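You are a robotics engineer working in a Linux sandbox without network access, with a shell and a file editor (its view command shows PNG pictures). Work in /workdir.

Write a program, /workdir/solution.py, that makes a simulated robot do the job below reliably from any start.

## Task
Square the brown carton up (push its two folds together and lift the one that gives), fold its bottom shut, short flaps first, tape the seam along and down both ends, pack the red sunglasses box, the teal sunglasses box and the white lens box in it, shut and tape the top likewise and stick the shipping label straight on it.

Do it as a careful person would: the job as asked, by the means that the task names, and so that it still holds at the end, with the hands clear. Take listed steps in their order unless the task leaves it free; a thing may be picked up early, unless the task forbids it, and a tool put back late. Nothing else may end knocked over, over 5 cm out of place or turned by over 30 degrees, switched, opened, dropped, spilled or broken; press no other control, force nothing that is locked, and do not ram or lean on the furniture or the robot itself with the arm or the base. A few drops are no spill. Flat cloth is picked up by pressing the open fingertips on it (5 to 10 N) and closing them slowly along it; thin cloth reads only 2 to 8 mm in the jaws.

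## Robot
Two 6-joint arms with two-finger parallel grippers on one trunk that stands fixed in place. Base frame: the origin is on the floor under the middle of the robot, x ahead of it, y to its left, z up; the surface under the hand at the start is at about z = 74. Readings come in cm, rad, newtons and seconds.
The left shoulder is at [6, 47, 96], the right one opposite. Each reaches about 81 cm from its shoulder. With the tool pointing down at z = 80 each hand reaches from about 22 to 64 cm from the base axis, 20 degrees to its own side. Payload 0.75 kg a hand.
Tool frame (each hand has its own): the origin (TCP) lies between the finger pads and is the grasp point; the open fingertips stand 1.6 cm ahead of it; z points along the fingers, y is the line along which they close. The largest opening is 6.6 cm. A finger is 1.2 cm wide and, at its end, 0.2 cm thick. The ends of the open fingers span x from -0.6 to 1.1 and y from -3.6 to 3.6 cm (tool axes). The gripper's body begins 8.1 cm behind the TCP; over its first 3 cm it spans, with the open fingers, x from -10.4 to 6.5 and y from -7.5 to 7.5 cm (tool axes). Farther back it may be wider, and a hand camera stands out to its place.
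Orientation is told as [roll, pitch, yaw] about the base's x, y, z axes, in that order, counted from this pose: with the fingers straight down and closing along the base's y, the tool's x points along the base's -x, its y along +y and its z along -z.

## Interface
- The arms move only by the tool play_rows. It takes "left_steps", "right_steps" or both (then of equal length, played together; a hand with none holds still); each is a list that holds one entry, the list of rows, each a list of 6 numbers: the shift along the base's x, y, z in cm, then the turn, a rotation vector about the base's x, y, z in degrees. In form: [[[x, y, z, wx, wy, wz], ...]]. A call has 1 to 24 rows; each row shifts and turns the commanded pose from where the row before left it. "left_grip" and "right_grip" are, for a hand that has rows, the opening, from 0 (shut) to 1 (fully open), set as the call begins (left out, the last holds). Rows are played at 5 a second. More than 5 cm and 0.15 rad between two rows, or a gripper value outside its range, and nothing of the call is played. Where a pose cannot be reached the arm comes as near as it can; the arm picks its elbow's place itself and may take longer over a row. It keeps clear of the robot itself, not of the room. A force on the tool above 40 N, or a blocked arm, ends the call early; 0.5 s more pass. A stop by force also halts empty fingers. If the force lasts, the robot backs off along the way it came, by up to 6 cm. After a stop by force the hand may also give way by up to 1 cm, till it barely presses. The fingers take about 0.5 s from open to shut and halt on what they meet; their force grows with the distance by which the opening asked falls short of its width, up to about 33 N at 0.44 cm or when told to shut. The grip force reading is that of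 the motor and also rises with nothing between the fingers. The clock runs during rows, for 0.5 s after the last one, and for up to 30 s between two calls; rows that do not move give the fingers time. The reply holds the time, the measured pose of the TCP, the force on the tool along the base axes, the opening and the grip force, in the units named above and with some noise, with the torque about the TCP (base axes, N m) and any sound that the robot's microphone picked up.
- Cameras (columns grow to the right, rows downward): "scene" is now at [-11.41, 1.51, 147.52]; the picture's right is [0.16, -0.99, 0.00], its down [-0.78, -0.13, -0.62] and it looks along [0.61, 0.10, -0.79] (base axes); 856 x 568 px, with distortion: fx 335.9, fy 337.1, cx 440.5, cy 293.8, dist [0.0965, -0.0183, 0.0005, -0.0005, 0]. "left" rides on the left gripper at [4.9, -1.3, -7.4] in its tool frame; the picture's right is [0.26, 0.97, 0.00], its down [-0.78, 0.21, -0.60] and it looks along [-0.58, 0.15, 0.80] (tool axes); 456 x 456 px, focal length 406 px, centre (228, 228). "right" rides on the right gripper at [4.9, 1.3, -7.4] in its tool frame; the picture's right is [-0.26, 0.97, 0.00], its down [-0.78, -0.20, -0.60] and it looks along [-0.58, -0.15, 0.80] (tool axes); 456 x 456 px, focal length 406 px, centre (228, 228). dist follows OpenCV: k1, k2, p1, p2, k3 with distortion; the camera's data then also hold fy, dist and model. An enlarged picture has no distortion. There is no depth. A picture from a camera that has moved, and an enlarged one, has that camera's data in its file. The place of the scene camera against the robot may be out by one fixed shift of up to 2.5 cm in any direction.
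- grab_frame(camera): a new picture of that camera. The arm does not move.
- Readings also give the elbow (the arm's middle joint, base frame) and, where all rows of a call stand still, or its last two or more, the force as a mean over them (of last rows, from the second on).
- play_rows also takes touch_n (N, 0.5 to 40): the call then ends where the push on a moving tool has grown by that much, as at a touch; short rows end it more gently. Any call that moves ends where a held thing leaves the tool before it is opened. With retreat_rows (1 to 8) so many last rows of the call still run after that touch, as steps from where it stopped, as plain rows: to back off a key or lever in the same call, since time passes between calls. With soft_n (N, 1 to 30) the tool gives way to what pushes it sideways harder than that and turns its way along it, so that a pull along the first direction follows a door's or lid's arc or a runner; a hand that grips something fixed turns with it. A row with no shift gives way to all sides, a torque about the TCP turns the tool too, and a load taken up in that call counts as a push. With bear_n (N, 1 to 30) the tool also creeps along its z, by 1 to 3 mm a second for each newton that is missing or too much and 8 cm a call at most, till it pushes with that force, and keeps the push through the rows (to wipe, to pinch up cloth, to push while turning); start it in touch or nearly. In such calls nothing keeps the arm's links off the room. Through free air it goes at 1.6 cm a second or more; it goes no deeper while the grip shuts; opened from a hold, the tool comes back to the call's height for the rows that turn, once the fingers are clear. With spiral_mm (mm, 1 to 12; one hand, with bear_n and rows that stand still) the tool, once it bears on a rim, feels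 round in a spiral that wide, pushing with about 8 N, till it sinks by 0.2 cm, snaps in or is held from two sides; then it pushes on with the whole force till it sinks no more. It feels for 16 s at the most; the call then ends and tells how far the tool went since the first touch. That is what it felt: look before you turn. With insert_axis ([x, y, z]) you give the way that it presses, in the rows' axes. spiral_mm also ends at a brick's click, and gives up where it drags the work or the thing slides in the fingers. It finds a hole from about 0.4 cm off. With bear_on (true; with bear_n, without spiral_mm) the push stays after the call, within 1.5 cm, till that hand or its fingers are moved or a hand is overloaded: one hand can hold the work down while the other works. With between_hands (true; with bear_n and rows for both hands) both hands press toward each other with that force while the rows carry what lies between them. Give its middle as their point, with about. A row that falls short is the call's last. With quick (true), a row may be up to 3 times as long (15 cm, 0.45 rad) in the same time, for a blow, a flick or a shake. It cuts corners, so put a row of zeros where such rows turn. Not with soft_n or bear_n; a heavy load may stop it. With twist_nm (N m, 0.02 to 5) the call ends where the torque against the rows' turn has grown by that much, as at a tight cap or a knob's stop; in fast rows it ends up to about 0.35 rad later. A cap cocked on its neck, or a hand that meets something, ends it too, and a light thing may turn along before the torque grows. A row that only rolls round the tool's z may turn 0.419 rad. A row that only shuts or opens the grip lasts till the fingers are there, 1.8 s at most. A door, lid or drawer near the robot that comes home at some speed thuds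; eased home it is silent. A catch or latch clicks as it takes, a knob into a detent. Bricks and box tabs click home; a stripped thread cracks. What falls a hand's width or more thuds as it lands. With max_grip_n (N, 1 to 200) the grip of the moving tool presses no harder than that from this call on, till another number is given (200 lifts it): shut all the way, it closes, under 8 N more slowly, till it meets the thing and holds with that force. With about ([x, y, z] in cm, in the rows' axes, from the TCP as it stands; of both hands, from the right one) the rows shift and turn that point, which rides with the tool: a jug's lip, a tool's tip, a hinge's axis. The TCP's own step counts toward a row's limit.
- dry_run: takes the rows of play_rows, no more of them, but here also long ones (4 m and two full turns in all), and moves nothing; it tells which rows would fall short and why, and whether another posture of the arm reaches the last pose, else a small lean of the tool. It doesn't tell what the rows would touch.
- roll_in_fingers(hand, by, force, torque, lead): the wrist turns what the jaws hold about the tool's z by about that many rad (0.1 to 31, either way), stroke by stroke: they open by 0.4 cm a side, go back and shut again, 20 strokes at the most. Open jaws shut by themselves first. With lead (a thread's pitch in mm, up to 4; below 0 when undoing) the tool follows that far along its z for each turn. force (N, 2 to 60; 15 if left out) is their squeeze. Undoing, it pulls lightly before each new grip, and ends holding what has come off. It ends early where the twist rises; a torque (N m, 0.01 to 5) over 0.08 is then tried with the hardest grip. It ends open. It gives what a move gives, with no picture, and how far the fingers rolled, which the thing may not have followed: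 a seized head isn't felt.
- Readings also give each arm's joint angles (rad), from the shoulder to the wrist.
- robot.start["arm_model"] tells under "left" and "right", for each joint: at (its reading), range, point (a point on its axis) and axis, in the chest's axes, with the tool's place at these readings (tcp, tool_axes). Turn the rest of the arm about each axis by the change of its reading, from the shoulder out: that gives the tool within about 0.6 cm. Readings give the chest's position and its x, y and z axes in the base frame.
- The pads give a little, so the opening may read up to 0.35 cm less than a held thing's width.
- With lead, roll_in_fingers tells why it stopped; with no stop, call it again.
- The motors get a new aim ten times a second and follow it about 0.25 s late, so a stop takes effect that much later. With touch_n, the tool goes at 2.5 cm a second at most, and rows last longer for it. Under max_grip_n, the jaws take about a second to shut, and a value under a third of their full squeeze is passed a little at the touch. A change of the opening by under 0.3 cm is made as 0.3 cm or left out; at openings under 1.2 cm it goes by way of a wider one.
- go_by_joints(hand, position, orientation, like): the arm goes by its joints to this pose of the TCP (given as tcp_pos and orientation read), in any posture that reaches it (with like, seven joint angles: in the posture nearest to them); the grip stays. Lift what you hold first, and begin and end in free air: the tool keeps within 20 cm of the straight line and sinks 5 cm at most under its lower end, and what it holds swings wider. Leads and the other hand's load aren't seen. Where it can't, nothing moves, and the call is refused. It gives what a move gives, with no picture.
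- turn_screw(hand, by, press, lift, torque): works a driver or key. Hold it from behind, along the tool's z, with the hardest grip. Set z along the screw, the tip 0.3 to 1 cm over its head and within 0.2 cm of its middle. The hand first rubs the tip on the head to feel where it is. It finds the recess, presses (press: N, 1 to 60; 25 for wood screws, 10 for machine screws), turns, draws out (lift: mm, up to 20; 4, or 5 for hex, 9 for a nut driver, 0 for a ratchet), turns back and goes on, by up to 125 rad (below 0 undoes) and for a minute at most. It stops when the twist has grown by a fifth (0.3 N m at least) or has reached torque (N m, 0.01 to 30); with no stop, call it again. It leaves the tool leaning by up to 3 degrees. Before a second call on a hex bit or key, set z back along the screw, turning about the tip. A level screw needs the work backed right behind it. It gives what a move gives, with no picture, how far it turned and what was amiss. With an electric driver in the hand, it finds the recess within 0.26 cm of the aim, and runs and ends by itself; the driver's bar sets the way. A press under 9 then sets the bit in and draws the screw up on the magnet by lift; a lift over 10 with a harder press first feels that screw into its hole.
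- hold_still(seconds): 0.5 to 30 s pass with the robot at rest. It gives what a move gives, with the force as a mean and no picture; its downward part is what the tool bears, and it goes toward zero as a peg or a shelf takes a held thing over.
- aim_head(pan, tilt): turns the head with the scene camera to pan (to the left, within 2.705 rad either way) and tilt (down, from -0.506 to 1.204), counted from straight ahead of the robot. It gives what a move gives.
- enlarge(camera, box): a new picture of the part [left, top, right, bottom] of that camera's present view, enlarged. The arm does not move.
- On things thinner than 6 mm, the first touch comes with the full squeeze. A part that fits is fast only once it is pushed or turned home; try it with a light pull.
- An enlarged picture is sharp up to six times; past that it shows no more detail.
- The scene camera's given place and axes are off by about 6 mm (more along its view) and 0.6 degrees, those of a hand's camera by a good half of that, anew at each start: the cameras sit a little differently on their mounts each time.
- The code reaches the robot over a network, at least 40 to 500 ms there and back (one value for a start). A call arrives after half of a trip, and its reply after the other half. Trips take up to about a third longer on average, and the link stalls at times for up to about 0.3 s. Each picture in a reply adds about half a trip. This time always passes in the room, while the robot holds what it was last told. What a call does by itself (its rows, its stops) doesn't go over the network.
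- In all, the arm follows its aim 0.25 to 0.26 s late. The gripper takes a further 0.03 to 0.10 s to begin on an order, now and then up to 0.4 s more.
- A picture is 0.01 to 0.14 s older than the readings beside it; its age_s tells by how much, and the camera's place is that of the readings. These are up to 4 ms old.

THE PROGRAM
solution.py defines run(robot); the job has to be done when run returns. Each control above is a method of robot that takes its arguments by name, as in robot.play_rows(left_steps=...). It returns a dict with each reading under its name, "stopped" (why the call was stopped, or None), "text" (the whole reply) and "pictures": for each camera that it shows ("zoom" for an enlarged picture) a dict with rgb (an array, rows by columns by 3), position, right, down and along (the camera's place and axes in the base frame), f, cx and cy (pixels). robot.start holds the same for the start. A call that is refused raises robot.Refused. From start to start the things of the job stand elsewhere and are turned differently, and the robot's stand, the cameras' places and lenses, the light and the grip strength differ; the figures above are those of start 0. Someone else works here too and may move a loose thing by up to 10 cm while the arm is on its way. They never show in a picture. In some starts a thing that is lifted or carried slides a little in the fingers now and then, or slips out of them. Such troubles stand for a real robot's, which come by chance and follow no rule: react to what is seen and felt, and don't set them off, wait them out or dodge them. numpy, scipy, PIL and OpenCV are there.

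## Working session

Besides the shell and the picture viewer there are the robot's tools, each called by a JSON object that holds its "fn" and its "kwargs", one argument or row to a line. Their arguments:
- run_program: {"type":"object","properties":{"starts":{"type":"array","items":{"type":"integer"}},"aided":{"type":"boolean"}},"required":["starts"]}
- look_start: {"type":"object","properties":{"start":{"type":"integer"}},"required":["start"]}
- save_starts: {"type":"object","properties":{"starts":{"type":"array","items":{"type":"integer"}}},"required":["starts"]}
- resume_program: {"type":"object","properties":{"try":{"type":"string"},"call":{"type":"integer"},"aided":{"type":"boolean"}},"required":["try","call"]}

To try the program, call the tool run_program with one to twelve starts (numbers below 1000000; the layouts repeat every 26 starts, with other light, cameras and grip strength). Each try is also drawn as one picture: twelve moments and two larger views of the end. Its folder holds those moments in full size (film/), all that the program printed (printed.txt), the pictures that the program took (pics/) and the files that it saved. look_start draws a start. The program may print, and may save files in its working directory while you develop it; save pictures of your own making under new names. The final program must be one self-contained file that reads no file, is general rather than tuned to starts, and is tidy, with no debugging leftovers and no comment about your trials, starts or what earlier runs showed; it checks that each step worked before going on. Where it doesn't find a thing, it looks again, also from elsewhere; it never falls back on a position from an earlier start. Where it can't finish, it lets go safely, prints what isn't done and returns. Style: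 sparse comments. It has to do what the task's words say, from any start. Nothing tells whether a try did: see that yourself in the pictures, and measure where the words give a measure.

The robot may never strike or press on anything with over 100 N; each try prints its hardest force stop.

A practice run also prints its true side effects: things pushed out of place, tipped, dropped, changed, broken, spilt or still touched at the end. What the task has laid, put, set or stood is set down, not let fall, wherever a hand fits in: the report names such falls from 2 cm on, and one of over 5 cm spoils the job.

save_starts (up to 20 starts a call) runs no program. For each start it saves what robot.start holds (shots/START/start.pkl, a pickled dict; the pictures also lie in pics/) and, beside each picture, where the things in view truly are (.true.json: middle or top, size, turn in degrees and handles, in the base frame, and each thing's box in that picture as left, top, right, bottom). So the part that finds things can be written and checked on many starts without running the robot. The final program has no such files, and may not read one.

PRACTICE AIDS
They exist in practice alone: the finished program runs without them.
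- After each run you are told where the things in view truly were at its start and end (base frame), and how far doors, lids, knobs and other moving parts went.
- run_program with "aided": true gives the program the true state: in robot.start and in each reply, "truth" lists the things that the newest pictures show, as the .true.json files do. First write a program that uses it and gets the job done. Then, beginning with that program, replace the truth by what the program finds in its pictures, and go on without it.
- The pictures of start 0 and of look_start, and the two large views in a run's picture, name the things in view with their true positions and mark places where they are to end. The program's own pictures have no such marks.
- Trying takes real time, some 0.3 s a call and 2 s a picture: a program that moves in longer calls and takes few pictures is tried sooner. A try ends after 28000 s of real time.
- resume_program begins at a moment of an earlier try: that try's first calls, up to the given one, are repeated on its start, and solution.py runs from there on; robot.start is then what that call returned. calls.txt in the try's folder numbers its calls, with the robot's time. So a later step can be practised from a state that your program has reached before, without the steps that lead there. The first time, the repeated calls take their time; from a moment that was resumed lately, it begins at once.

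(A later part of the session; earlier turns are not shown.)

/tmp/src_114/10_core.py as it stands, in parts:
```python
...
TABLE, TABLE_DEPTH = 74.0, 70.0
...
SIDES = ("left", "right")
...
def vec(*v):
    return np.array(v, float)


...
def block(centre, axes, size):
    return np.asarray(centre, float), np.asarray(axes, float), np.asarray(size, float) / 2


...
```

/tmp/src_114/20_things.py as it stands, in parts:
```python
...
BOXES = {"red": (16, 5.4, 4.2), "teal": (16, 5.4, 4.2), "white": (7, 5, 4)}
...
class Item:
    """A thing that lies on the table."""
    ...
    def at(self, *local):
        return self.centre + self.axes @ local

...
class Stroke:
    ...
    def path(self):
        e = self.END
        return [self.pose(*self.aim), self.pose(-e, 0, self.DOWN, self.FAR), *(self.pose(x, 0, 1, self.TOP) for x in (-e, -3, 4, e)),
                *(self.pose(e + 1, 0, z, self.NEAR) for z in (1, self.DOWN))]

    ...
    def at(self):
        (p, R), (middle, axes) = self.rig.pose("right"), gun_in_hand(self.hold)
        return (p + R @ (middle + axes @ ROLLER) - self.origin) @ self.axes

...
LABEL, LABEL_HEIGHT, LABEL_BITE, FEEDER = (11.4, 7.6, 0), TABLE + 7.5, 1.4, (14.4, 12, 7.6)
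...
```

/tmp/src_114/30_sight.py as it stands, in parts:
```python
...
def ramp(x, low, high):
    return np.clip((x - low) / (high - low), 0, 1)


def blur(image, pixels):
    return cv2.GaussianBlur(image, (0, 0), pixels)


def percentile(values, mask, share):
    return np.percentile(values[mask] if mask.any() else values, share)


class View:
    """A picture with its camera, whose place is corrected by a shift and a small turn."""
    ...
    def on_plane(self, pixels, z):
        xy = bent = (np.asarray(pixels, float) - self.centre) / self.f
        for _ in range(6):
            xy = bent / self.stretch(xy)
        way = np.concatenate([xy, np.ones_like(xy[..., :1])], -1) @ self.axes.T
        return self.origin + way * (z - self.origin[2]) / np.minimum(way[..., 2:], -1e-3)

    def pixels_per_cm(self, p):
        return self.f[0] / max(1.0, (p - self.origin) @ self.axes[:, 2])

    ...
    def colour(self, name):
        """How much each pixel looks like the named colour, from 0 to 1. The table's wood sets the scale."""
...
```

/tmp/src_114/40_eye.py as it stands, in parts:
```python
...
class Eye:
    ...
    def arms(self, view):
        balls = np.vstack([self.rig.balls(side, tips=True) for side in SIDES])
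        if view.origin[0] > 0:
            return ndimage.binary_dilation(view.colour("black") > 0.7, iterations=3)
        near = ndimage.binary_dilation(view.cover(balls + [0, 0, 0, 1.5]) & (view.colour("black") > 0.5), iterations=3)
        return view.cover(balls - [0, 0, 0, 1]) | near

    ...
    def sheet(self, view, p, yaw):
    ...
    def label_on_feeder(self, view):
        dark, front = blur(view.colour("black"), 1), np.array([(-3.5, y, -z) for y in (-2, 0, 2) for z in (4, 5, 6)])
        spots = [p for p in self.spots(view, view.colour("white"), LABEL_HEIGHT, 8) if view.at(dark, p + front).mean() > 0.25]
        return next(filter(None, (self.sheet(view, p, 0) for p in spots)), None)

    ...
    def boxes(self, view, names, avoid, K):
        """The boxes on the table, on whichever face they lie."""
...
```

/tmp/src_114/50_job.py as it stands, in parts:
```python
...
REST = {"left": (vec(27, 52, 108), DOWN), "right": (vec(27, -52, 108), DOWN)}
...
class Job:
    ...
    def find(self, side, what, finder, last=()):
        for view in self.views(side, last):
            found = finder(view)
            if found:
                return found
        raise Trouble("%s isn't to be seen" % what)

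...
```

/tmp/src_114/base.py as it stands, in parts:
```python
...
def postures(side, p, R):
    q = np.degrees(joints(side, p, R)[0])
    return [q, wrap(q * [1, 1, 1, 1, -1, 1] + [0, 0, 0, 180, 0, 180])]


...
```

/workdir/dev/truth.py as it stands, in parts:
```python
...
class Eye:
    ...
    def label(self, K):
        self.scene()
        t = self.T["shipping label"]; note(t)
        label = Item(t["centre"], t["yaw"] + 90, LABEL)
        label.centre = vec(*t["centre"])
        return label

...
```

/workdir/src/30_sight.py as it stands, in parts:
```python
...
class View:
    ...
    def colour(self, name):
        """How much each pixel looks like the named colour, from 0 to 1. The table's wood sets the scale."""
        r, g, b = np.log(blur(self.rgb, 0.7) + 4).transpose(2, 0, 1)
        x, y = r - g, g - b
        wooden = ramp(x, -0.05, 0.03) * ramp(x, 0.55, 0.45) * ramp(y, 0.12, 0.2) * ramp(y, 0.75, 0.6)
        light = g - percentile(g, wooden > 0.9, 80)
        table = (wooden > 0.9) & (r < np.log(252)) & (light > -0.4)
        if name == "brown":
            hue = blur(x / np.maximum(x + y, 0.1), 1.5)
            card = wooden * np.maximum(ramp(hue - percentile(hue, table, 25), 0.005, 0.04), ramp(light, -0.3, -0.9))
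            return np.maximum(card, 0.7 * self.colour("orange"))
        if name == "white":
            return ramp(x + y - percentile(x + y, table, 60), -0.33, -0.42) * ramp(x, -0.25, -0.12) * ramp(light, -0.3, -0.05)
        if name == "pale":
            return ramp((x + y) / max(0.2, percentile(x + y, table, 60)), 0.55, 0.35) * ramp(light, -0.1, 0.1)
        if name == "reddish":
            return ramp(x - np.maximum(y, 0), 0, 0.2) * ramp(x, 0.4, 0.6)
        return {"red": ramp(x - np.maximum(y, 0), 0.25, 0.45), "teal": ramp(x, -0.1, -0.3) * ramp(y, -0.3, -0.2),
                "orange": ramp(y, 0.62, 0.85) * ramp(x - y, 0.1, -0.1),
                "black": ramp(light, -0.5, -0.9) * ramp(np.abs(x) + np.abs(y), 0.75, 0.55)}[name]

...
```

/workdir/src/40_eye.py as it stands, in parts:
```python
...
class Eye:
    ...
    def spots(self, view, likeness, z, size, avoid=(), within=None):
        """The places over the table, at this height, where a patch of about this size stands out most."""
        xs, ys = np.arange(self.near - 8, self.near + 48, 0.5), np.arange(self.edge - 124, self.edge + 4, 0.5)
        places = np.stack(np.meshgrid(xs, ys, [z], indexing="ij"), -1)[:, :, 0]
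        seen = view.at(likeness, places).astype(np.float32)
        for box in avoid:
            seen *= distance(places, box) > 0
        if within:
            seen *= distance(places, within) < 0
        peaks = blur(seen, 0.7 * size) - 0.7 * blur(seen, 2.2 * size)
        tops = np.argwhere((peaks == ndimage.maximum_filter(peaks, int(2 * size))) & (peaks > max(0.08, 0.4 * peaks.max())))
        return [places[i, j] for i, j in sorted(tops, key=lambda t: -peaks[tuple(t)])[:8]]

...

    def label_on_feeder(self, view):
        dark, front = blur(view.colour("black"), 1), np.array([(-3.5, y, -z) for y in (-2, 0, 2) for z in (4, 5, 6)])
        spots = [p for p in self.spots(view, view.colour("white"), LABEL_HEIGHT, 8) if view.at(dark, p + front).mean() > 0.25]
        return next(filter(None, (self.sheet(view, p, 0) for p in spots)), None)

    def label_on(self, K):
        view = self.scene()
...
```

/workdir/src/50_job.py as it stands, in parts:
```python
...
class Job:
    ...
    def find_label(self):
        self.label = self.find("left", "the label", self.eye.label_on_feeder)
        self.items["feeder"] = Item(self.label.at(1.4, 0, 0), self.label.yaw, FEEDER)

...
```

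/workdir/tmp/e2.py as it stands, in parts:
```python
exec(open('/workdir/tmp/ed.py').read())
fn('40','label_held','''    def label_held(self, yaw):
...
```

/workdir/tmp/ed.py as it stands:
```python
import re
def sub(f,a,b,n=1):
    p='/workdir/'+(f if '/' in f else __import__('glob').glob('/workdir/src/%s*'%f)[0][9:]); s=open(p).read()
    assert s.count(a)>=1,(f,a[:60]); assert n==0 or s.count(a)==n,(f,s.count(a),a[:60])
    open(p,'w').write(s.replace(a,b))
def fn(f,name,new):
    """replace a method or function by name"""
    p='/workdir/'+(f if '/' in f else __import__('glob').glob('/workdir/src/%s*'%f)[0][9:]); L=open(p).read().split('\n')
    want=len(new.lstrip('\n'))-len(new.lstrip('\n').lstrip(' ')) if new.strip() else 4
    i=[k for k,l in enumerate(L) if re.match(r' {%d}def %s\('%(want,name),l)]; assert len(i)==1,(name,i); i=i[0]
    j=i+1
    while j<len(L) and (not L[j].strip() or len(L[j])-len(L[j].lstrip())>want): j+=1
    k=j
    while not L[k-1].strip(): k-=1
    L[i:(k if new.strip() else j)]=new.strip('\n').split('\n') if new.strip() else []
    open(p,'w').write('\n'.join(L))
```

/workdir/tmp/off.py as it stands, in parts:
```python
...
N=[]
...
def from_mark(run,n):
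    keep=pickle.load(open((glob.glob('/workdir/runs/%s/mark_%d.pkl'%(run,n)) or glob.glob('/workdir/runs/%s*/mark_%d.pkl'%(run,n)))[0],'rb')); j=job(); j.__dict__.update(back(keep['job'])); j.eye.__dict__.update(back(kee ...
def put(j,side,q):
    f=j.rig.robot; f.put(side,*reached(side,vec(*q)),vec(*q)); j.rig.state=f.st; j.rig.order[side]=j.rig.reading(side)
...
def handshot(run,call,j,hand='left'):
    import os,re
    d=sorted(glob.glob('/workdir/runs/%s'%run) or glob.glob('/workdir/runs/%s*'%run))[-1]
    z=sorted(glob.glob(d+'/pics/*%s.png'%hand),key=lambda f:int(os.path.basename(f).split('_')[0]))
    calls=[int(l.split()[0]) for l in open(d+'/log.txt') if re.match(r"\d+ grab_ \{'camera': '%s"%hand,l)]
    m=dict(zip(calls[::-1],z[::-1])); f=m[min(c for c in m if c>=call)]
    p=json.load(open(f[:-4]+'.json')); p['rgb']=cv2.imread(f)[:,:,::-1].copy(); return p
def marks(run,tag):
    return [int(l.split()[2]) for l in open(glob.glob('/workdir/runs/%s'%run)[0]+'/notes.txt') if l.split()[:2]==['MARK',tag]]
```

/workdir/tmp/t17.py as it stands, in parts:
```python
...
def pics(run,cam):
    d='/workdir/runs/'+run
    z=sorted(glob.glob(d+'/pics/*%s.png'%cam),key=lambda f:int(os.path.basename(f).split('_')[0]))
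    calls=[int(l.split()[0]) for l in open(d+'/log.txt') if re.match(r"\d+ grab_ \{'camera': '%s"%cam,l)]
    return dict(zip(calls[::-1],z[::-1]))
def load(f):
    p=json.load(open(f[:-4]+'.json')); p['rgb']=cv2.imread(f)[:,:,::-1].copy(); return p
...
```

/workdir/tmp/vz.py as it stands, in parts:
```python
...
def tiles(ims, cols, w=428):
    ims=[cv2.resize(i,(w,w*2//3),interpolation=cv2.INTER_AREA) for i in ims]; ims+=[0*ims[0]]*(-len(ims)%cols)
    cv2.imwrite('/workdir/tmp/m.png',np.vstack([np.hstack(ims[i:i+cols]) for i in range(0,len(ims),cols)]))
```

```bash
cd /workdir && cat > tmp/t18.py <<'E'
__name__='x'; exec(open('/workdir/tmp/t17.py').read())
def parts(view):
    r, g, b = np.log(blur(view.rgb, 0.7) + 4).transpose(2, 0, 1)
    x, y = r - g, g - b
    wooden = ramp(x, -0.05, 0.03) * ramp(x, 0.55, 0.45) * ramp(y, 0.12, 0.2) * ramp(y, 0.75, 0.6)
    light = g - percentile(g, wooden > 0.9, 80)
    table = (wooden > 0.9) & (r < np.log(252)) & (light > -0.4)
    return x,y,light,table
for run in sorted(os.path.basename(d) for d in glob.glob('/workdir/runs/11[34]_*')):
    m=pics(run,'scene'); ms=marks(run,'prepare'); j=from_mark(run,ms[0]); lab=from_mark(run,ms[-1]).label
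    c=lab.centre if lab else vec(64.2,28.1,81.5)
    view=View(load(m[min(k for k in m if k>ms[0])]),j.eye.correction)
    x,y,light,table=parts(view)
    g=c+np.array([(a,b,0) for a in (-2,-1,0,1,2,3) for b in (-2,-1,0,1,2)])
    T=np.array([(j.near+a,j.edge-b,74) for a in range(3,45,3) for b in range(3,115,3)])
    print(run,'t %.2f'%percentile(x+y,table,60),'on table %.2f'%np.median(view.at(x+y,T)),'label xy %.2f light %.2f x %.2f'%tuple(np.median(view.at(k,g)) for k in (x+y,light,x)),'white %.2f pale %.2f'%tuple(view.at(view.colour(k),g).mean() for k in ('white','pale')), 'table white %.2f pale %.2f'%tuple(view.at(view.colour(k),T).mean() for k in ('white','pale')))
E
python3 tmp/t18.py; grep -n '"white"\|"pale"' src/*.py | cut -c1-170
```

```text
113_start84 t 0.47 on table 0.53 label xy 0.00 light 0.19 x 0.00 white 0.94 pale 0.99 table white 0.02 pale 0.02
113_start85 t 0.50 on table 0.48 label xy 0.00 light 0.16 x 0.00 white 1.00 pale 0.95 table white 0.02 pale 0.05
113_start86 t 0.52 on table 0.51 label xy 0.00 light 0.30 x -0.00 white 1.00 pale 1.00 table white 0.02 pale 0.03
113_start87 t 0.55 on table 0.52 label xy 0.00 light 0.18 x 0.00 white 1.00 pale 1.00 table white 0.01 pale 0.01
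113_start88 t 0.39 on table 0.51 label xy -0.00 light 0.31 x -0.00 white 0.72 pale 1.00 table white 0.01 pale 0.04
113_start89 t 0.56 on table 0.55 label xy 0.03 light 0.21 x 0.01 white 0.99 pale 0.96 table white 0.02 pale 0.02
113_start90 t 0.50 on table 0.49 label xy 0.00 light 0.23 x 0.01 white 1.00 pale 0.97 table white 0.01 pale 0.02
113_start91 t 0.56 on table 0.55 label xy -0.00 light 0.26 x -0.00 white 1.00 pale 0.96 table white 0.02 pale 0.03
113_start92 t 0.43 on table 0.53 label xy 0.00 light 0.29 x 0.00 white 0.99 pale 1.00 table white 0.01 pale 0.04
113_start93 t 0.60 on table 0.61 label xy 0.01 light 0.36 x 0.00 white 1.00 pale 1.00 table white 0.02 pale 0.03
113_start94 t 0.48 on table 0.42 label xy 0.03 light 0.14 x 0.00 white 1.00 pale 0.97 table white 0.02 pale 0.06
113_start95 t 0.59 on table 0.59 label xy 0.01 light 0.27 x 0.00 white 1.00 pale 0.97 table white 0.04 pale 0.04
114_start100 t 0.54 on table 0.49 label xy 0.01 light 0.17 x 0.00 white 1.00 pale 0.96 table white 0.02 pale 0.03
114_start101 t 0.40 on table 0.46 label xy 0.00 light 0.20 x 0.00 white 0.74 pale 0.98 table white 0.00 pale 0.07
114_start102 t 0.52 on table 0.52 label xy 0.03 light 0.37 x 0.02 white 1.00 pale 0.97 table white 0.02 pale 0.03
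114_start103 t 0.32 on table 0.28 label xy -0.00 light 0.24 x -0.00 white 0.00 pale 1.00 table white 0.00 pale 0.29
114_start104 t 0.44 on table 0.34 label xy 0.00 light 0.13 x -0.00 white 1.00 pale 0.96 table white 0.01 pale 0.15
114_start105 t 0.44 on table 0.52 label xy 0.00 light 0.28 x 0.00 white 1.00 pale 1.00 table white 0.03 pale 0.05
114_start106 t 0.60 on table 0.60 label xy 0.04 light 0.34 x 0.02 white 1.00 pale 0.99 table white 0.01 pale 0.02
114_start107 t 0.54 on table 0.52 label xy 0.06 light 0.17 x 0.03 white 1.00 pale 0.95 table white 0.03 pale 0.03
114_start96 t 0.51 on table 0.50 label xy 0.00 light 0.24 x 0.00 white 0.99 pale 0.97 table white 0.03 pale 0.02
114_start97 t 0.45 on table 0.44 label xy -0.00 light 0.17 x -0.00 white 1.00 pale 0.97 table white 0.05 pale 0.09
114_start98 t 0.50 on table 0.49 label xy -0.04 light 0.19 x -0.02 white 1.00 pale 0.95 table white 0.02 pale 0.02
114_start99 t 0.52 on table 0.51 label xy 0.02 light 0.27 x 0.01 white 0.98 pale 0.93 table white 0.04 pale 0.06
src/20_things.py:5:BOXES = {"red": (16, 5.4, 4.2), "teal": (16, 5.4, 4.2), "white": (7, 5, 4)}
src/20_things.py:6:LANES = {"red": 1, "teal": -1, "white": 0}
src/30_sight.py:76:        if name == "white":
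src/30_sight.py:78:        if name == "pale":
src/40_eye.py:122:        pale = ndimage.uniform_filter1d((view.at(view.colour("pale"), face) > 0.5).mean(1), 84, mode="constant")
src/40_eye.py:140:        match = Match(view, p, "white", 0.25, self.arms(view) & (view.origin[0] < 0))
src/40_eye.py:159:        q, score, share = Match(view, p, "white", 0.25, self.arms(view)).search(shape, (0, 0, 0, 23), (0.8, 0.8, 25, 3), 1500)
src/40_eye.py:165:        spots = [p for p in self.spots(view, view.colour("white"), LABEL_HEIGHT, 8) if view.at(dark, p + front).mean() > 0.25]
src/40_eye.py:170:        spots = self.spots(view, view.colour("white"), K.top[2], 8, within=block(K.top, K.axes, (26, 19, 2)))
src/40_eye.py:239:        q, score, share = match.search(lambda q: box_panels(q, size, TABLE, name != "white"), guess, spread, 600)
src/40_eye.py:260:                if share > (0.68 if name == "white" or item.size[2] > 6 else 0.5) and score > 1.5 * x and item.centre[0] < self.near + 43:
src/40_eye.py:269:        seen = {name: view.at(opened(view.colour(colour) > 0.5, grain), grid) for name, colour in zip(BOXES, ("red", "teal", "pale"))}
src/40_eye.py:271:        seen["white"] &= along > 1.5 + percentile(along, seen["red"] | seen["teal"], 98)
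src/40_eye.py:324:        return self.moved(lambda q: box_panels(q, item.size, TABLE, name != "white"), vec(*item.centre[:2], item.yaw), item.centre, 16, name, 0.4, farth
src/50_job.py:194:                   for grasp in (tip(-0.2 * EZ, leaning(flip, lean)) for flip in (0, 180) for lean in ((40, 30) if name == "white" else (0,))))
```

```bash
cd /workdir && python3 - <<'E'
exec(open('/workdir/tmp/ed.py').read())
sub('30','''            return ramp(x + y - percentile(x + y, table, 60), -0.33, -0.42) * ramp(x, -0.25, -0.12) * ramp(light, -0.3, -0.05)
''','''            warmth = max(0.2, percentile(x + y, table, 60))
            return ramp((warmth - x - y) / min(warmth, 0.5), 0.66, 0.84) * ramp(x, -0.25, -0.12) * ramp(light, -0.3, -0.05)
''')
fn('40','label_on_feeder','''    def label_on_feeder(self, view):
        """The white patch with the dark feeder round it."""
        dark = blur(view.colour("black") * ~(self.arms(view) & view.whole), 3 * view.pixels_per_cm(view.on_plane(view.centre, LABEL_HEIGHT)))
        spots = self.spots(view, view.colour("white") * ramp(dark, 0.03, 0.12), LABEL_HEIGHT, 8, within=block((0, self.edge - 30, 0), np.eye(3), (300, 60, 300)))
        return next(filter(None, (self.sheet(view, p, 0) for p in spots[:3])), None)
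''')
E
cat > tmp/t19.py <<'E'
__name__='x'; exec(open('/workdir/tmp/t17.py').read())
for run in sorted(os.path.basename(d) for d in glob.glob('/workdir/runs/11[34]_*')):
    m=pics(run,'scene')
    for tag in ('prepare','stick'):
        ms=marks(run,tag)
        if not ms: continue
        j=from_mark(run,ms[0]); lab=from_mark(run,marks(run,'prepare')[-1]).label
        c=lab.centre if lab else vec(64.2,28.1,81.5)
        view=View(load(m[min(k for k in m if k>ms[0])]),j.eye.correction)
        got=[]
        j.eye.sheet=lambda v,p,y: got.append((p-c)[:2].round(1).tolist())
        for s in SIDES: put(j,s,postures(s,*REST[s])[0][0])
        j.eye.label_on_feeder(view); print(run,tag,got)
E
python3 tmp/t19.py
```

```text
113_start84 prepare [[-1.4, -1.3]]
113_start84 stick [[-1.9, -0.8]]
113_start85 prepare [[-1.5, -0.4]]
113_start85 stick [[-2.0, -0.4]]
113_start86 prepare [[-1.7, -0.4]]
113_start87 prepare [[-1.1, -0.3]]
113_start87 stick [[-0.6, -0.3]]
113_start88 prepare [[-1.6, -0.7]]
113_start88 stick [[-2.6, -0.2]]
113_start89 prepare [[-0.7, 0.1]]
113_start89 stick [[-1.2, 0.1]]
113_start90 prepare [[-1.5, -0.2]]
113_start91 prepare [[-1.1, 0.0]]
113_start91 stick [[-1.6, 0.0]]
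113_start92 prepare [[-2.3, -0.3]]
113_start92 stick [[-1.8, -0.3]]
113_start93 prepare [[-1.7, -0.5]]
113_start93 stick [[-1.7, -0.5]]
113_start94 prepare [[-2.1, 0.0]]
113_start95 prepare [[-1.8, -0.4]]
113_start95 stick [[-2.3, -0.9]]
114_start100 prepare [[-2.0, -0.9]]
114_start100 stick [[-2.0, -0.4]]
114_start101 prepare [[-1.0, -0.2]]
114_start101 stick [[-1.5, -0.7]]
114_start102 prepare [[-2.0, -0.1]]
114_start102 stick [[-1.5, -0.1]]
114_start103 prepare [[-4.0, -0.6]]
114_start104 prepare [[-2.0, -0.4]]
114_start105 prepare [[-1.9, -0.7]]
114_start105 stick [[-1.9, -0.7]]
114_start106 prepare [[-2.2, -0.5]]
114_start106 stick [[-2.2, -0.5]]
114_start107 prepare [[-1.5, -0.4]]
114_start107 stick [[-1.5, -0.4]]
114_start96 prepare [[-0.8, -0.3]]
114_start96 stick [[-0.3, -0.3]]
114_start97 prepare [[-1.7, -1.0]]
114_start97 stick [[-2.2, -1.0]]
114_start98 prepare [[-1.1, -0.6]]
114_start98 stick [[-1.6, -0.6]]
114_start99 prepare [[-1.1, 0.1]]
114_start99 stick [[-1.1, 0.1]]
```

```bash
cd /workdir && python3 - <<'E'
exec(open('/workdir/tmp/ed.py').read())
fn('40','label_on_feeder','''    def label_on_feeder(self, view):
        """The white patch with the dark feeder round it."""
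        cm, table = view.pixels_per_cm(view.on_plane(view.centre, LABEL_HEIGHT)), block((self.near + 40, self.edge - 60, TABLE), np.eye(3), (70, 120, 40))
        dark = blur(view.colour("black") * ~(self.arms(view) & view.whole), cm / 2) > 0.7
        beside = ndimage.distance_transform_edt(~dark) < 4 * cm
        spots = self.spots(view, view.colour("white") * beside, LABEL_HEIGHT, 8, within=table)
        return next(filter(None, (self.sheet(view, p, 0) for p in spots[:4])), None)
''')
sub('50','''self.label = self.find("left", "the label", self.eye.label_on_feeder)''','''self.label = self.find("left", "the label", self.eye.label_on_feeder, [self.label.centre] if self.label else [])''')
E
python3 tmp/t19.py | paste - - | column -t -s$'\t'
```

```text
bash: column: command not found
```

```bash
cd /workdir && python3 tmp/t19.py | sed 's/_start//' | paste - - 
```

```text
11384 prepare [[-2.4, -0.3]]	11384 stick [[-2.4, -0.3]]
11385 prepare [[-2.0, -0.4]]	11385 stick [[-2.5, -0.9]]
11386 prepare [[-2.2, -0.4]]	11387 prepare [[-2.6, -0.3]]
11387 stick [[-2.1, -0.3]]	11388 prepare [[-1.6, -0.7]]
11388 stick [[-2.6, -0.2]]	11389 prepare [[-2.2, 0.1], [-14.7, -94.4]]
11389 stick [[-2.2, -0.4]]	11390 prepare [[-2.0, -0.2]]
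11391 prepare [[-2.1, -1.0]]	11391 stick [[-2.1, -1.0]]
11392 prepare [[-2.8, -0.3]]	11392 stick [[-2.3, -0.3]]
11393 prepare [[-2.2, -0.5]]	11393 stick [[-2.2, -0.5]]
11394 prepare [[-2.6, 0.0]]	11395 prepare [[-2.3, -0.4]]
11395 stick [[-2.8, -0.9]]	114100 prepare [[-2.0, -0.9]]
114100 stick [[-2.5, -0.9]]	114101 prepare [[-2.0, 0.8]]
114101 stick [[-2.5, 0.8]]	114102 prepare [[-2.5, -0.1]]
114102 stick [[-3.0, -0.1]]	114103 prepare [[-4.0, -1.1]]
114104 prepare [[-2.0, -0.4]]	114105 prepare [[-2.4, -0.2]]
114105 stick [[-2.4, -0.2]]	114106 prepare [[-2.2, -0.5]]
114106 stick [[-3.2, 1.0]]	114107 prepare [[-2.5, 0.1]]
114107 stick [[-2.5, -0.4]]	11496 prepare [[-2.3, -1.3]]
11496 stick [[-1.8, -1.3]]	11497 prepare [[-2.2, -1.0]]
11497 stick [[-2.7, -1.0]]	11498 prepare [[-2.1, -0.6]]
11498 stick [[-2.6, -0.6]]	11499 prepare [[-2.1, 0.1]]
11499 stick [[-2.1, 0.1]]	
```

```bash
cd /workdir && sed -i 's/ndimage.distance_transform_edt(~dark) < 4 \* cm/ndimage.distance_transform_edt(~dark) < 7 * cm/; s/cm \/ 2) > 0.7$/cm \/ 2) > 0.5/' src/40_eye.py && python3 tmp/t19.py | sed 's/_start//' | paste - - ; cat > tmp/t20.py <<'E'
__name__='x'; exec(open('/workdir/tmp/t17.py').read())
for run,mk,calls in (('114_start103',77,(87,89,91,93)),('114_start101',1124,(1134,1136,1138,1140))):
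    j=from_mark(run,mk)
    for s in SIDES: put(j,s,postures(s,*REST[s])[0][0])
    for c in calls:
        N.clear(); v=View(handshot(run,c,j),np.zeros(6),0.7); r=j.eye.label_on_feeder(v); print(run,c,r and (r.centre,r.yaw),N)
j=from_mark('114_start103',97); m=pics('114_start103','scene'); view=View(load(m[84]),j.eye.correction)
for s in SIDES: put(j,s,postures(s,*REST[s])[0][0])
j.eye.closer=lambda v,p,r:v
N.clear(); r=j.eye.label_on_feeder(view); print(r and (r.centre,r.yaw),N)
N.clear(); print({k:(v.centre,v.yaw) for k,v in j.eye.boxes(view,list(BOXES),[j.items['gun'].block(1.5),Item(vec(66,28.7,0),13,FEEDER).block(1.5)],j.carton).items()},N)
print(j.leaflet,j.near,j.edge)
cv2.imwrite('/workdir/tmp/m.png',np.hstack([cv2.resize(k[170:380,240:780],None,fx=1.4,fy=1.4) for k in (view.rgb[...,::-1],np.dstack([255*view.colour('white')]*3))]))
E
python3 tmp/t20.py
```

```text
11384 prepare [[0.6, 0.2]]	11384 stick [[0.6, 0.2]]
11385 prepare [[0.5, 0.1]]	11385 stick [[0.0, 0.1]]
11386 prepare [[0.3, 0.1]]	11387 prepare [[0.4, 0.2]]
11387 stick [[0.4, 0.2]]	11388 prepare [[0.9, -0.2], [-5.1, -12.2]]
11388 stick [[0.4, 0.3]]	11389 prepare [[0.8, 0.1], [-10.7, -10.9], [-15.7, -93.9]]
11389 stick [[0.3, 0.1]]	11390 prepare [[0.5, 0.3]]
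11391 prepare [[0.4, 0.0]]	11391 stick [[-0.1, 0.0]]
11392 prepare [[-0.3, 0.2], [6.7, -13.8]]	11392 stick [[0.2, 0.2], [6.7, -13.8]]
11393 prepare [[0.3, -0.0], [-12.7, -10.0]]	11393 stick [[-0.2, -0.0]]
11394 prepare [[0.4, 0.0]]	11395 prepare [[0.7, 0.1]]
11395 stick [[0.2, 0.1]]	114100 prepare [[0.5, 0.1]]
114100 stick [[0.5, 0.1]]	114101 prepare [[4.0, -0.7], [2.0, -15.2], [-16.0, -1.7]]
114101 stick [[4.0, -0.7], [0.0, -15.2]]	114102 prepare [[0.5, -0.1]]
114102 stick [[0.0, -0.1]]	114103 prepare [[-1.5, -0.1], [-17.5, -6.1], [-9.5, -14.1]]
114104 prepare [[0.5, 0.1]]	114105 prepare [[0.1, -0.2]]
114105 stick [[0.1, -0.2]]	114106 prepare [[0.3, -0.0]]
114106 stick [[-0.2, -0.0]]	114107 prepare [[0.0, 0.1]]
114107 stick [[0.0, 0.1], [15.0, -24.4], [14.5, -38.4]]	11496 prepare [[0.2, 0.2], [13.7, -21.3], [13.7, -35.3]]
11496 stick [[0.2, 0.2], [13.7, -21.3], [13.7, -35.8]]	11497 prepare [[0.3, 0.0]]
11497 stick [[-0.2, 0.0]]	11498 prepare [[0.9, 0.4]]
11498 stick [[0.4, -0.1]]	11499 prepare [[0.9, 0.1], [-11.1, -10.9]]
11499 stick [[0.4, 0.1]]	
114_start103 87 None [('sheet', array([62.3, 31.4, 14.9]), 7.161960770078221, 0.7152821362107473)]
114_start103 89 None [('sheet', array([40.5, 29.2, 24.2]), 7.86003693808954, 0.26872769196880253)]
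114_start103 91 (array([63.6, 27.9, 81.5]), 16.83116485025436) [('sheet', array([63.6, 27.9, 16.8]), 41.93827339630529, 0.8117428689307813)]
114_start103 93 None [('sheet', array([62.9, 27.1, 16.5]), 28.92022011289804, 0.46544018477006666)]
114_start101 1134 None [('sheet', array([44.4,  8.5, -5.6]), 7.621802390141022, 0.20330259173616305)]
114_start101 1136 None []
114_start101 1138 None [('sheet', array([ 68.3,  14.5, -27.6]), 21.18762294022456, 0.2895603464760485)]
114_start101 1140 None [('sheet', array([ 69.4,  15. , -39.4]), 24.99347719268464, 0.42229475916169973), ('sheet', array([72.7, -2.4, -6.1]), 11.418363548306365, 0.2588702218285905)]
(array([62.7, 28.1, 81.5]), 12.350770136368485) [('sheet', array([62.7, 28.1, 12.4]), 38.65663474684599, 0.9668689635691654)]
{'red': (array([36.8, 14.2, 76.1]), -3.0409041963423515), 'teal': (array([43.4, 32.1, 76.1]), 45.45387327260814)} [('box', 'red', array([36.8, 14.2, 76.1]), [(44, 0.72), (31, 0.4)]), ('box', 'teal', array([43.4, 32.1, 76.1]), [(79, 0.89), (54, 0.55)]), ('box', 'white', array([57.7, 13.4, 76. ]), [(28, 0.66), (17, 0.47), (5, 0.26), (12, 0.37)]), ('box', 'white', array([26.1,  1.9, 76. ]), [(15, 0.29), (10, 0.22), (3, 0.16), (6, 0.19)])]
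(-22.0, 48) 23.75 45.5[ WARN:0@5.691] global loadsave.cpp:1063 imwrite_ Unsupported depth image for selected encoder is fallbacked to CV_8U.
```

View /workdir/tmp/m.png

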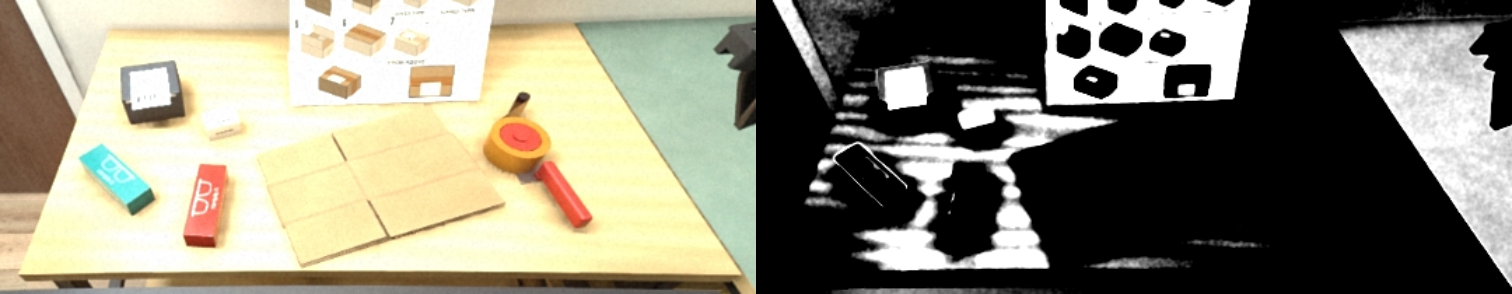

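```bash
cd /workdir && python3 - <<'E'
exec(open('/workdir/tmp/ed.py').read())
sub('40','''        peaks = blur(seen, 0.7 * size) - 0.7 * blur(seen, 2.2 * size)
''','''        peaks = sum(k * ndimage.gaussian_filter(seen, width * size, mode="constant") for k, width in ((1, 0.7), (-0.7, 2.2)))
''')
E
python3 tmp/t19.py | sed 's/_start//' | cut -c1-60 | paste - - - ; python3 tmp/pp.py 3 480 114.103:80 114.103:81 114.103:83
```

```text
11384 prepare [[0.6, 0.2]]	11384 stick [[0.6, 0.2]]	11385 prepare [[0.5, 0.1]]
11385 stick [[0.0, 0.1]]	11386 prepare [[0.3, 0.1]]	11387 prepare [[0.4, 0.2]]
11387 stick [[0.4, 0.2]]	11388 prepare [[1.4, -0.2], [-5.1, -12.2]]	11388 stick [[0.4, 0.3]]
11389 prepare [[0.8, 0.1], [-10.7, -10.9], [-15.7, -93.9]]	11389 stick [[0.3, 0.1]]	11390 prepare [[0.5, 0.3]]
11391 prepare [[0.4, 0.0]]	11391 stick [[-0.1, 0.0]]	11392 prepare [[-0.3, 0.2], [1.2, -14.3]]
11392 stick [[0.2, 0.2], [1.2, -14.3]]	11393 prepare [[0.3, -0.0], [-12.7, -10.0]]	11393 stick [[0.3, -0.0]]
11394 prepare [[0.4, 0.0]]	11395 prepare [[0.7, 0.1]]	11395 stick [[0.2, 0.1]]
114100 prepare [[0.5, 0.1]]	114100 stick [[0.5, 0.1]]	114101 prepare [[0.0, 0.3], [-1.0, -15.2], [-16.0, -1.7]]
114101 stick [[-0.5, 0.3], [-1.0, -15.2]]	114102 prepare [[0.5, -0.1]]	114102 stick [[0.0, -0.1]]
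114103 prepare [[-1.0, -0.1], [-17.5, -6.1]]	114104 prepare [[0.5, 0.1]]	114105 prepare [[0.1, -0.2]]
114105 stick [[0.1, -0.2]]	114106 prepare [[0.8, -0.0]]	114106 stick [[-0.2, -0.0]]
114107 prepare [[0.0, 0.1]]	114107 stick [[0.0, 0.1], [13.5, -24.4], [13.5, -38.4]]	11496 prepare [[0.2, 0.2], [8.7, -21.8], [8.7, -36.3]]
11496 stick [[0.2, 0.2], [9.2, -21.8], [8.7, -36.3]]	11497 prepare [[0.3, 0.0]]	11497 stick [[-0.2, 0.0]]
11498 prepare [[0.9, 0.4]]	11498 stick [[0.4, -0.1]]	11499 prepare [[0.9, 0.1], [-11.1, -10.9], [-17.1, -93.4]]
11499 stick [[0.4, 0.1]]		
```

```bash
cd /workdir && cat src/60_tape.py | sed -n 1,215p; grep -n "class Stroke" -A95 src/20_things.py
```

```text
    # ------------------------------------------------------------ the tape

    def take_gun(self):
        rig = self.rig
        gun, options = self.items["gun"], []
        for twist in range(-12, 13, 4) if gun.roll == 0 else ():
            at = gun.at(*GUN_GRIP), turn(EZ, twist) @ gun.axes @ GUN_TAKEN
            options.append((abs(twist) / 25, [shifted(at, z * EZ) for z in (15, 9, 0)]))
        path = self.plan("right", options, self.around("gun"), 4.6)
        self.enter("right", path[1:], 4.6)
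        if self.reach_down("right", path[2], 7) and norm(self.eye.hub_error(self.eye.zoom(gun.centre, 20), gun)) < 1.2:
            rig.settle("right", path[2][0])
            rig.grip("right", 0, max_grip_n=200)
            note("gap gun", rig.gap("right"))
        if abs(rig.gap("right") - GUN_HANDLE[1]) > 0.7:
            rig.grip("right", 4.6)
            rig.nudge("right", 9 * EZ, speed=4)
            raise Trouble("the tape gun isn't where it was")
        self.gun_place = self.gun_place or (gun, rig.aim["right"])
        del self.items["gun"]
        self.source["right"] = None
        rig.nudge("right", 15 * EZ, speed=4)
        middle, axes = gun_in_hand(GUN_HOLD)
        rig.load["right"] = np.c_[middle + GUN_BALLS[:, :3] @ axes.T, GUN_BALLS[:, 3]]

    def return_gun(self):
        rig, (gun, at) = self.rig, self.gun_place
        self.enter("right", [shifted(at, 15 * EZ), at])
        rig.move({"right": shifted(at, 6 * EZ)}, speed=4)
        rig.move({"right": at}, speed=2)
        self.eye.show("gun down", gun.centre, 16)
        rig.grip("right", 4.6)
        rig.load["right"], self.items["gun"] = NO_LOAD, gun
        rig.nudge("right", 10 * EZ, speed=4)

    def gun_astray(self):
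        self.find_gun()
        gun, home = self.items["gun"], self.gun_place[0] if self.gun_place else self.items["gun"]
        return gun.roll != 0 or norm(gun.centre - home.centre) > 4.5 or abs(wrap(gun.yaw - home.yaw)) > 24

    def fetch_gun(self):
        """Draws a fallen gun toward its place by the handle, and rolls it toward the side that it has to lie on."""
        gun, blocks, grasps, options = self.items["gun"], self.around("gun"), [], []
        home, roll, rise = self.gun_place[0] if self.gun_place else gun, gun.roll / 2 if gun.rise else gun.roll, max(gun.rise, 0)
        if gun.roll == 180:
            with suppress(NoPlan):
                return self.flip_gun(home)
        for x, lean, q, aside in product((-5.5, -9), range(-45, 38, 15), (1, -1), (0, -18, 18)):
            R = tool(sin(lean + gun.rise) * heading(gun.yaw) - cos(lean + gun.rise) * EZ, q * gun.axes[:, 2 if gun.rise else 1])
            grasp, skew = ((vec(x, -1.7, 0), gun.axes.T @ turn(gun.axes[:, 0], t) @ R) for t in (0, aside))
            if clearance(arm_balls("right", *gun.held(skew), OPEN), gun.blocks()[1:]) > 0:
                grasps.append((abs(lean - 10) / 60 - x / 8 + abs(aside) / 12 + 1.5 * self.done.count((x, lean, q)), grasp, skew, (x, lean, q)))
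        for share, yaw in product((1, 0.7, 0.4), range(-180, 181, 30)):
            turning = wrap(home.yaw - gun.yaw) + yaw
            way = [resting_gun(gun.centre + t * share * (home.centre - gun.centre), gun.yaw + s * turning, gun.roll, gun.rise + t * (rise - gun.rise))
                   for t, s in ((0, 0), (0.35, 0.1), (0.7, 0.4), (0.9, 0.7), (1, 1))]
            rolled = [resting_gun(way[-1].centre, way[-1].yaw, r, rise) for r in np.linspace(gun.roll, roll, 3)[1:]]
            room = min(distance(g.centre + GUN_BALLS[:, :3] @ g.axes.T, b).min() for g in way[2:] + rolled for b in blocks) - 3
            for cost, grasp, skew, name in grasps if abs(turning) < 200 else ():
                path = [gun.held(skew, z) for z in (9, 0, 0, 2.5)] + [g.held(grasp, 2.5) for g in way[1:]] + [g.held(grasp, 1) for g in rolled]
                cost += 3 * (1 - share) + abs(yaw) / (150 if gun.roll else 40) + max(0, 2 - room)
                options.append((cost, path + [backed(path[-1], 8)], name))
        try:
            path, name = self.plan("right", options, blocks, 5.0)
        except NoPlan:
            return self.rake_gun()
        if not self.lead_gun(path):
            self.done.append(name)

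    def rake_gun(self):
        """Hooks the fingertips behind the roll of a gun whose handle can't be had, and draws it toward the open table."""
        gun, blocks, options = self.items["gun"], self.around("gun"), []
        roll, body = gun.at(*GUN_PARTS[1][0]), gun.centre + GUN_BALLS[:, :3] @ gun.axes.T
        wanted = level(vec(self.near + 24, self.edge - 92, 0) - gun.centre, 0)
        for yaw, far in product(range(0, 360, 20), (10, 6)):
            way = heading(yaw)
            room = min(distance(body + t * far * way, b).min() for t in (0.5, 1) for b in blocks) - 3
            behind = (level(roll, roll[2] + 2.5 if gun.rise else TABLE + 1.8) - d * way for d in np.arange(4, 14))
            start = next((p for p in behind if min(distance(p, b) for b in gun.blocks()) > 1.8), None)
            if start is None or room < -2:
                continue
            for lean, about in product((0, 15, 30, 45), range(0, 360, 90)):
                R = leaning(azimuth(start - SHOULDER["right"]), lean, about)
                path = [tip(p, R) for p in (start + 12 * EZ, start, start + (far + 2) * way, start + far * way + 12 * EZ)]
                if min(clearance(arm_balls("right", *pose, 2.5, True), gun.blocks()) for pose in between(path[:2])) > 0:
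                    options.append((norm(wanted - far * way) / 3 - norm(wanted) / 3 + max(0, 1 - room) + lean / 80, path))
        path = self.plan("right", options, blocks, 2.5)
        self.enter("right", path, 2.5)
        self.rig.move({"right": shifted(path[1], 7 * EZ)}, speed=8)
        self.rig.touch("right", -6.5 * EZ)
        self.rig.move({"right": [shifted(self.rig.aim["right"], q[0] - path[1][0]) for q in path[2:]]}, speed=4)

    def flip_gun(self, home):
        """Raises the handle of a gun that lies on its hub, and rolls it on its head past the edge, so that it sinks onto the other side.

        The handle then lies on the hand, which has to back out beyond its end."""
        gun, blocks, options = self.items["gun"], self.around("gun"), []
        for share, yaw, k, roll, rise in product((0, 0.7), range(-90, 91, 30), (1, -1), (25, 38, 50), (-12, -22, -32)):
            way = [resting_gun(gun.centre + s * share * (home.centre - gun.centre), gun.yaw + s * yaw, k * (180 + t * (roll - 180)), t * rise)
                   for s, t in ((0, 0), (0.5, 0.25), (0.9, 0.5), (1, 0.75), (1, 1))]
            room = min(distance(g.centre + GUN_BALLS[:, :3] @ g.axes.T, b).min() for g in way[2:] for b in blocks) - 3
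            for q in (1, -1) if room > 0 else ():
                taken, held = ((GUN_GRIP * (1, 1, -1), gun.axes.T @ tool(sin(lean) * gun.axes[:, 0] - cos(lean) * EZ, q * gun.axes[:, 1])) for lean in (37, 47))
                path = [shifted(gun.held(taken, z), -3.2 * gun.axes[:, 0]) for z in (9, 0)] + [gun.held(taken)]
                path += [g.held(held, z) for g, z in zip(way, (4, 4, 2.5, 1, 0.5))]
                cost = 1 - share + abs(yaw) / 150 + 6 * (1 - way[-1].axes[2, 2]) + max(0, 3 - room) / 2
                options.append((cost, path + [shifted(path[-1], -16 * unit(level(path[-1][1][:, 2], 0)))]))
        self.lead_gun(self.plan("right", options, blocks, 5.0))

    def lead_gun(self, path):
        """Comes down beside the handle, goes on along it to the third pose, grips there and leads the gun through the rest."""
        rig, held = self.rig, False
        self.enter("right", path, OPEN)
        if self.reach_down("right", path[1], 6):
            del self.items["gun"]
            rig.nudge("right", path[2][0] - path[1][0], speed=3)
            rig.grip("right", 0, max_grip_n=200)
            note("gap gun", rig.gap("right"))
            held = 1 < rig.gap("right") < 4.2
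            if held:
                rig.move({"right": path[3:-1]}, speed=6, turning=20)
                self.eye.show("led", path[-2][0], 24)
            rig.grip("right", OPEN)
        rig.nudge("right", path[-1][0] - path[-2][0] if held else -8 * rig.aim["right"][1][:, 2], speed=5)
        return held

    def hold_seam(self, stroke):
        """Presses both long flaps shut with the left fingers, near the end that is taped last."""
        rig, (way, across, _) = self.rig, stroke.axes.T
        gun = np.vstack([rig.balls("right", stroke.pose(x, 0, 1, stroke.TOP), 2.2) for x in (-13, -7, -2)])
        options = []
        for lean, q, x in product((20, 30, 40, 50), (1, -1), (7, 8.5, 10)):
            R = tool(-cos(lean) * EZ - sin(lean) * way, q * across)
            options.append((lean / 60 + (x - 7) / 6, [tip(stroke.place(x, 0, z), R) for z in (9, 3, 0)]))
        hold = self.plan("left", options, self.around("carton"), OPEN, [gun])
        self.enter("left", hold, OPEN)
        rig.move({"left": hold[1]}, speed=5)
        rig.move({"left": shifted(hold[2], 0.5 * EZ)}, speed=3, gaps={"left": 4.0})
        rig.move({"left": shifted(hold[2], -2.2 * EZ)}, speed=3, gaps={"left": 3.0})
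        if rig.tip("left")[2] > stroke.origin[2] + 1.5:
            raise Trouble("the long flaps don't go down")

    def keep_track(self):
        """Follows the carton, whose flaps are shut now, if it has given way to a hand."""
        K = self.carton
        K.flaps = dict.fromkeys(FLAPS, 90.0)
        q = self.eye.carton_moved(K, 0.7)
        if q:
            self.carton = Carton(level(q, K.middle[2]), heading(q[2]), EZ, K.corner, K.flaps)
        return self.carton

    def beside(self, stroke):
        """The left hand's way to hold the carton down beside the seam."""
        rig, (way, across, _) = self.rig, stroke.axes.T
        gun = np.vstack([rig.balls("right", pose) for pose in stroke.path()[3:]])
        options = []
        for lean, aside, q, x in product((20, 30, 40, 50), range(-30, 31, 15), (1, -1), (-3, 0, 3, 6)):
            R = tool(-cos(lean) * EZ + sin(lean) * across + sin(aside) * way, q * way)
            options.append((lean / 80 + abs(aside) / 60, [tip(stroke.place(x, -6.3, z), R) for z in (6.5, 0)]))
        return self.plan("left", options, self.around("carton"), 4.0, [gun])

    def lay_tape(self, stroke):
        """Rolls up one end, along the seam and down the other end. Weak jaws give way early, so they lean on the ends further."""
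        rig, end = self.rig, stroke.END
        weakness = np.clip(33 - rig.state["right_gripper_force"], 0, 6)
        more = np.minimum(weakness * vec(0.16, 0.04) + 0.6 * self.bare, (2.7, 1.4))
        self.hold_seam(stroke)
        stroke.lay_on(self.keep_track())
        beside = self.beside(stroke)
        path = stroke.path()
        self.enter("right", [shifted(path[0], vec(-10, -14, 0))] + path)
        rig.move({"right": path[0]}, speed=10)
        stroke.look()
        stroke.step(0, -6)
        stroke.go(-end - 2, stroke.DOWN, stroke.steepest())
        stroke.wall(1, more[0], -0.2, 1.2, 2.2, 3.2)
        stroke.follow(self.keep_track())
        stroke.go(-10.6, 2.3, stroke.TOP)
        for x in (-10.8, -10.8, -11.3, -8, -5.5, -3):
            stroke.along(x)
        rig.move({"left": [shifted(rig.aim["left"], 4 * EZ), shifted(rig.aim["left"], 8 * EZ + 2 * stroke.axes[:, 0])]}, speed=6)
        self.enter("left", beside, 4.0)
        rig.move({"left": shifted(beside[1], -1.4 * EZ)}, speed=4)
        stroke.follow(self.keep_track())
        for x in (-3, 0, 3, 6, 9, 11, 11.5):
            stroke.along(x)
        stroke.step(0, 4.5)
        stroke.go(end + 1.8, 2, stroke.NEAR)
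        stroke.go(end + 1.5, -2, stroke.NEAR)
        stroke.wall(-1, more[1], -1, -4)
        stroke.wall(-1, 0.4, stroke.DOWN - 1)
        stroke.step(2.5, 0)
        stroke.step(0, 4)
        stroke.step(0, 10.5, 46)
        self.eye.show("taped", stroke.origin, 20)
        rig.nudge("left", 6 * EZ, speed=6)
        self.rest("left")
        rig.move({"right": [stroke.pose(x, 0, 9, rise) for x, rise in ((8, 52), (0, 70), (-12, 90))]}, speed=10, turning=20)

    def tape_seen(self, stroke):
        """Where there is tape: along the seam, down the far end and down the near end."""
        way, across, _ = stroke.axes.T
        view, end, depths = self.eye.zoom(stroke.origin, 20), Carton.LONG + Carton.BOARD, (1.4, 3.1, 5)
        top = self.eye.tape_on_top(view, [stroke.place(x, 0, 0) for x in range(-11, 12, 2)], across)
        ends = np.zeros((2, 3), bool)
        if top.sum() > 6:
            ends[1] = self.eye.tape_on_wall(view, [stroke.place(end, 0, -z) for z in depths], across)
            view = self.peek("right", stroke.place(-end, 0, -2), unit(EZ - way), 24)
            ends[0] = self.eye.tape_on_wall(view, [stroke.place(-end, 0, -z) for z in depths], across)
        note("tape", top.astype(int), *ends.astype(int))
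        return top, ends

    # ------------------------------------------------------------ moving the shut carton

160:class Stroke:
161-    """Leads the gun's roller along a seam by sight: x runs along the seam from its middle, y across it and z up.
162-
163-    The rise is the gun's angle to the table. On the top it stands right over its roller; at the ends it gives in the jaws like a spring."""
164-    END = Carton.LONG + Carton.BOARD + ROLLER_RADIUS
165-    FAR, TOP, NEAR, DOWN = 100, 80, 30, -5.8
166-
167-    def __init__(self, eye, carton):
168-        self.eye, self.rig = eye, eye.rig
169-        self.hold, self.aim = GUN_HOLD, vec(-self.END - 3, 0, 5, self.FAR)
170-        self.lay_on(carton)
171-
172-    def lay_on(self, carton):
173-        way = carton.a * np.sign(carton.a @ heading(SEAM))
174-        self.origin, self.axes = carton.top, np.column_stack([way, np.cross(EZ, way), EZ])
175-
176-    def place(self, x, y, z):
177-        return self.origin + self.axes @ (x, y, z)
178-
179-    def pose(self, x, y, z, rise, pry=0.0):
180-        middle, axes = gun_in_hand([*self.hold[:3], pry])
181-        R = self.axes @ np.array([[-cos(rise), -sin(rise), 0], [0, 0, 1], [-sin(rise), cos(rise), 0]]) @ axes.T
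182-        return self.place(x, y, z) - R @ (middle + axes @ ROLLER), R
183-
184-    def path(self):
185-        e = self.END
186-        return [self.pose(*self.aim), self.pose(-e, 0, self.DOWN, self.FAR), *(self.pose(x, 0, 1, self.TOP) for x in (-e, -3, 4, e)),
187-                *(self.pose(e + 1, 0, z, self.NEAR) for z in (1, self.DOWN))]
188-
189-    def steepest(self):
190-        """The greatest rise that the arm reaches at the far end; there the roller meets the wall near the end of its tape."""
191-        places = (-self.END - 2, 0, self.DOWN + 2), (1 - self.END, 0, 3)
192-        return next((r for r in range(114, self.FAR, -2) if all(postures("right", *self.pose(*p, r))[1] > 0.6 for p in places)), self.FAR)
193-
194-    @property
195-    def at(self):
196-        (p, R), (middle, axes) = self.rig.pose("right"), gun_in_hand(self.hold)
197-        return (p + R @ (middle + axes @ ROLLER) - self.origin) @ self.axes
198-
199-    def look(self):
200-        before = self.at
201-        self.hold = self.eye.gun_held(self.hold)
202-        self.aim[:3] += self.at - before
203-
204-    def follow(self, carton):
205-        before = self.at
206-        self.lay_on(carton)
207-        self.aim[0] += self.at[0] - before[0]
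208-
209-    def step(self, dx, dz, rise=None):
210-        """Shifts the roller and steers it back onto the seam."""
211-        x, y, z, last = self.aim
212-        self.aim = vec(x + dx, np.clip(y - np.clip(0.6 * self.at[1], -0.6, 0.6), -2, 2), z + dz, rise or last)
213-        pose = self.pose(*self.aim, self.hold[3])
214-        if postures("right", *pose)[1] < -1:
215-            raise NoWay("the seam runs out of reach")
216-        self.rig.move({"right": pose}, speed=3.5, turning=12)
217-        if rise:
218-            self.look()
219-
220-    def go(self, x, z, rise=None):
221-        for gain in (1, 0.8, 0.7, 0.7):
222-            self.step(gain * (x - self.at[0]), gain * (z - self.at[2]), rise)
223-            if norm((self.at - (x, 0, z)) / (1, 1, 1.4)) < 0.6:
224-                return
225-
226-    def along(self, x):
227-        """Rolls on the top with a part of the arm's weight."""
228-        self.step(np.clip(x - self.at[0], -1, 4), self.at[2] + 0.5 - self.aim[2], self.TOP)
229-        if self.at[2] < -1.5:
230-            raise Trouble("the roller has left the top")
231-
232-    def wall(self, way, more, *heights):
233-        """Leans on the end wall that lies this way until the jaws begin to give, and some more; then rolls to each height, or until it tops the wall."""
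234-        rig, free = self.rig, self.rig.gap("right")
235-        for _ in range(14):
236-            if rig.gap("right") < free + 0.09 and abs(self.at[0]) > self.END - 1.8:
237-                self.step(0.5 * way, 0)
238-        if more:
239-            self.step(more * way, 0)
240-        x = self.at[0]
241-        note("press", round(more, 2), round(rig.gap("right") - free, 2), rig.state["right_gripper_force"])
242-        self.eye.show("wall", self)
243-        for z in heights:
244-            up = np.sign(z - self.at[2])
245-            for _ in range(12):
246-                if up * (z - self.at[2]) > 0.2 and (self.at[2] < 1.2 or rig.gap("right") > free + 0.03):
247-                    inward = max(0.5 * way * (x - self.at[0]), 0 if up < 0 else -2)
248-                    self.step(way * inward, up * np.clip(0.7 * abs(z - self.at[2]), 0.6, 1.5))
249-
250-
251-LABEL, LABEL_HEIGHT, LABEL_BITE, FEEDER = (11.4, 7.6, 0), TABLE + 7.5, 1.4, (14.4, 12, 7.6)
252-LABEL_BALLS = np.array([(0, 0, 5.5, 3.8), (0, 0, 8.5, 3.8)])
```

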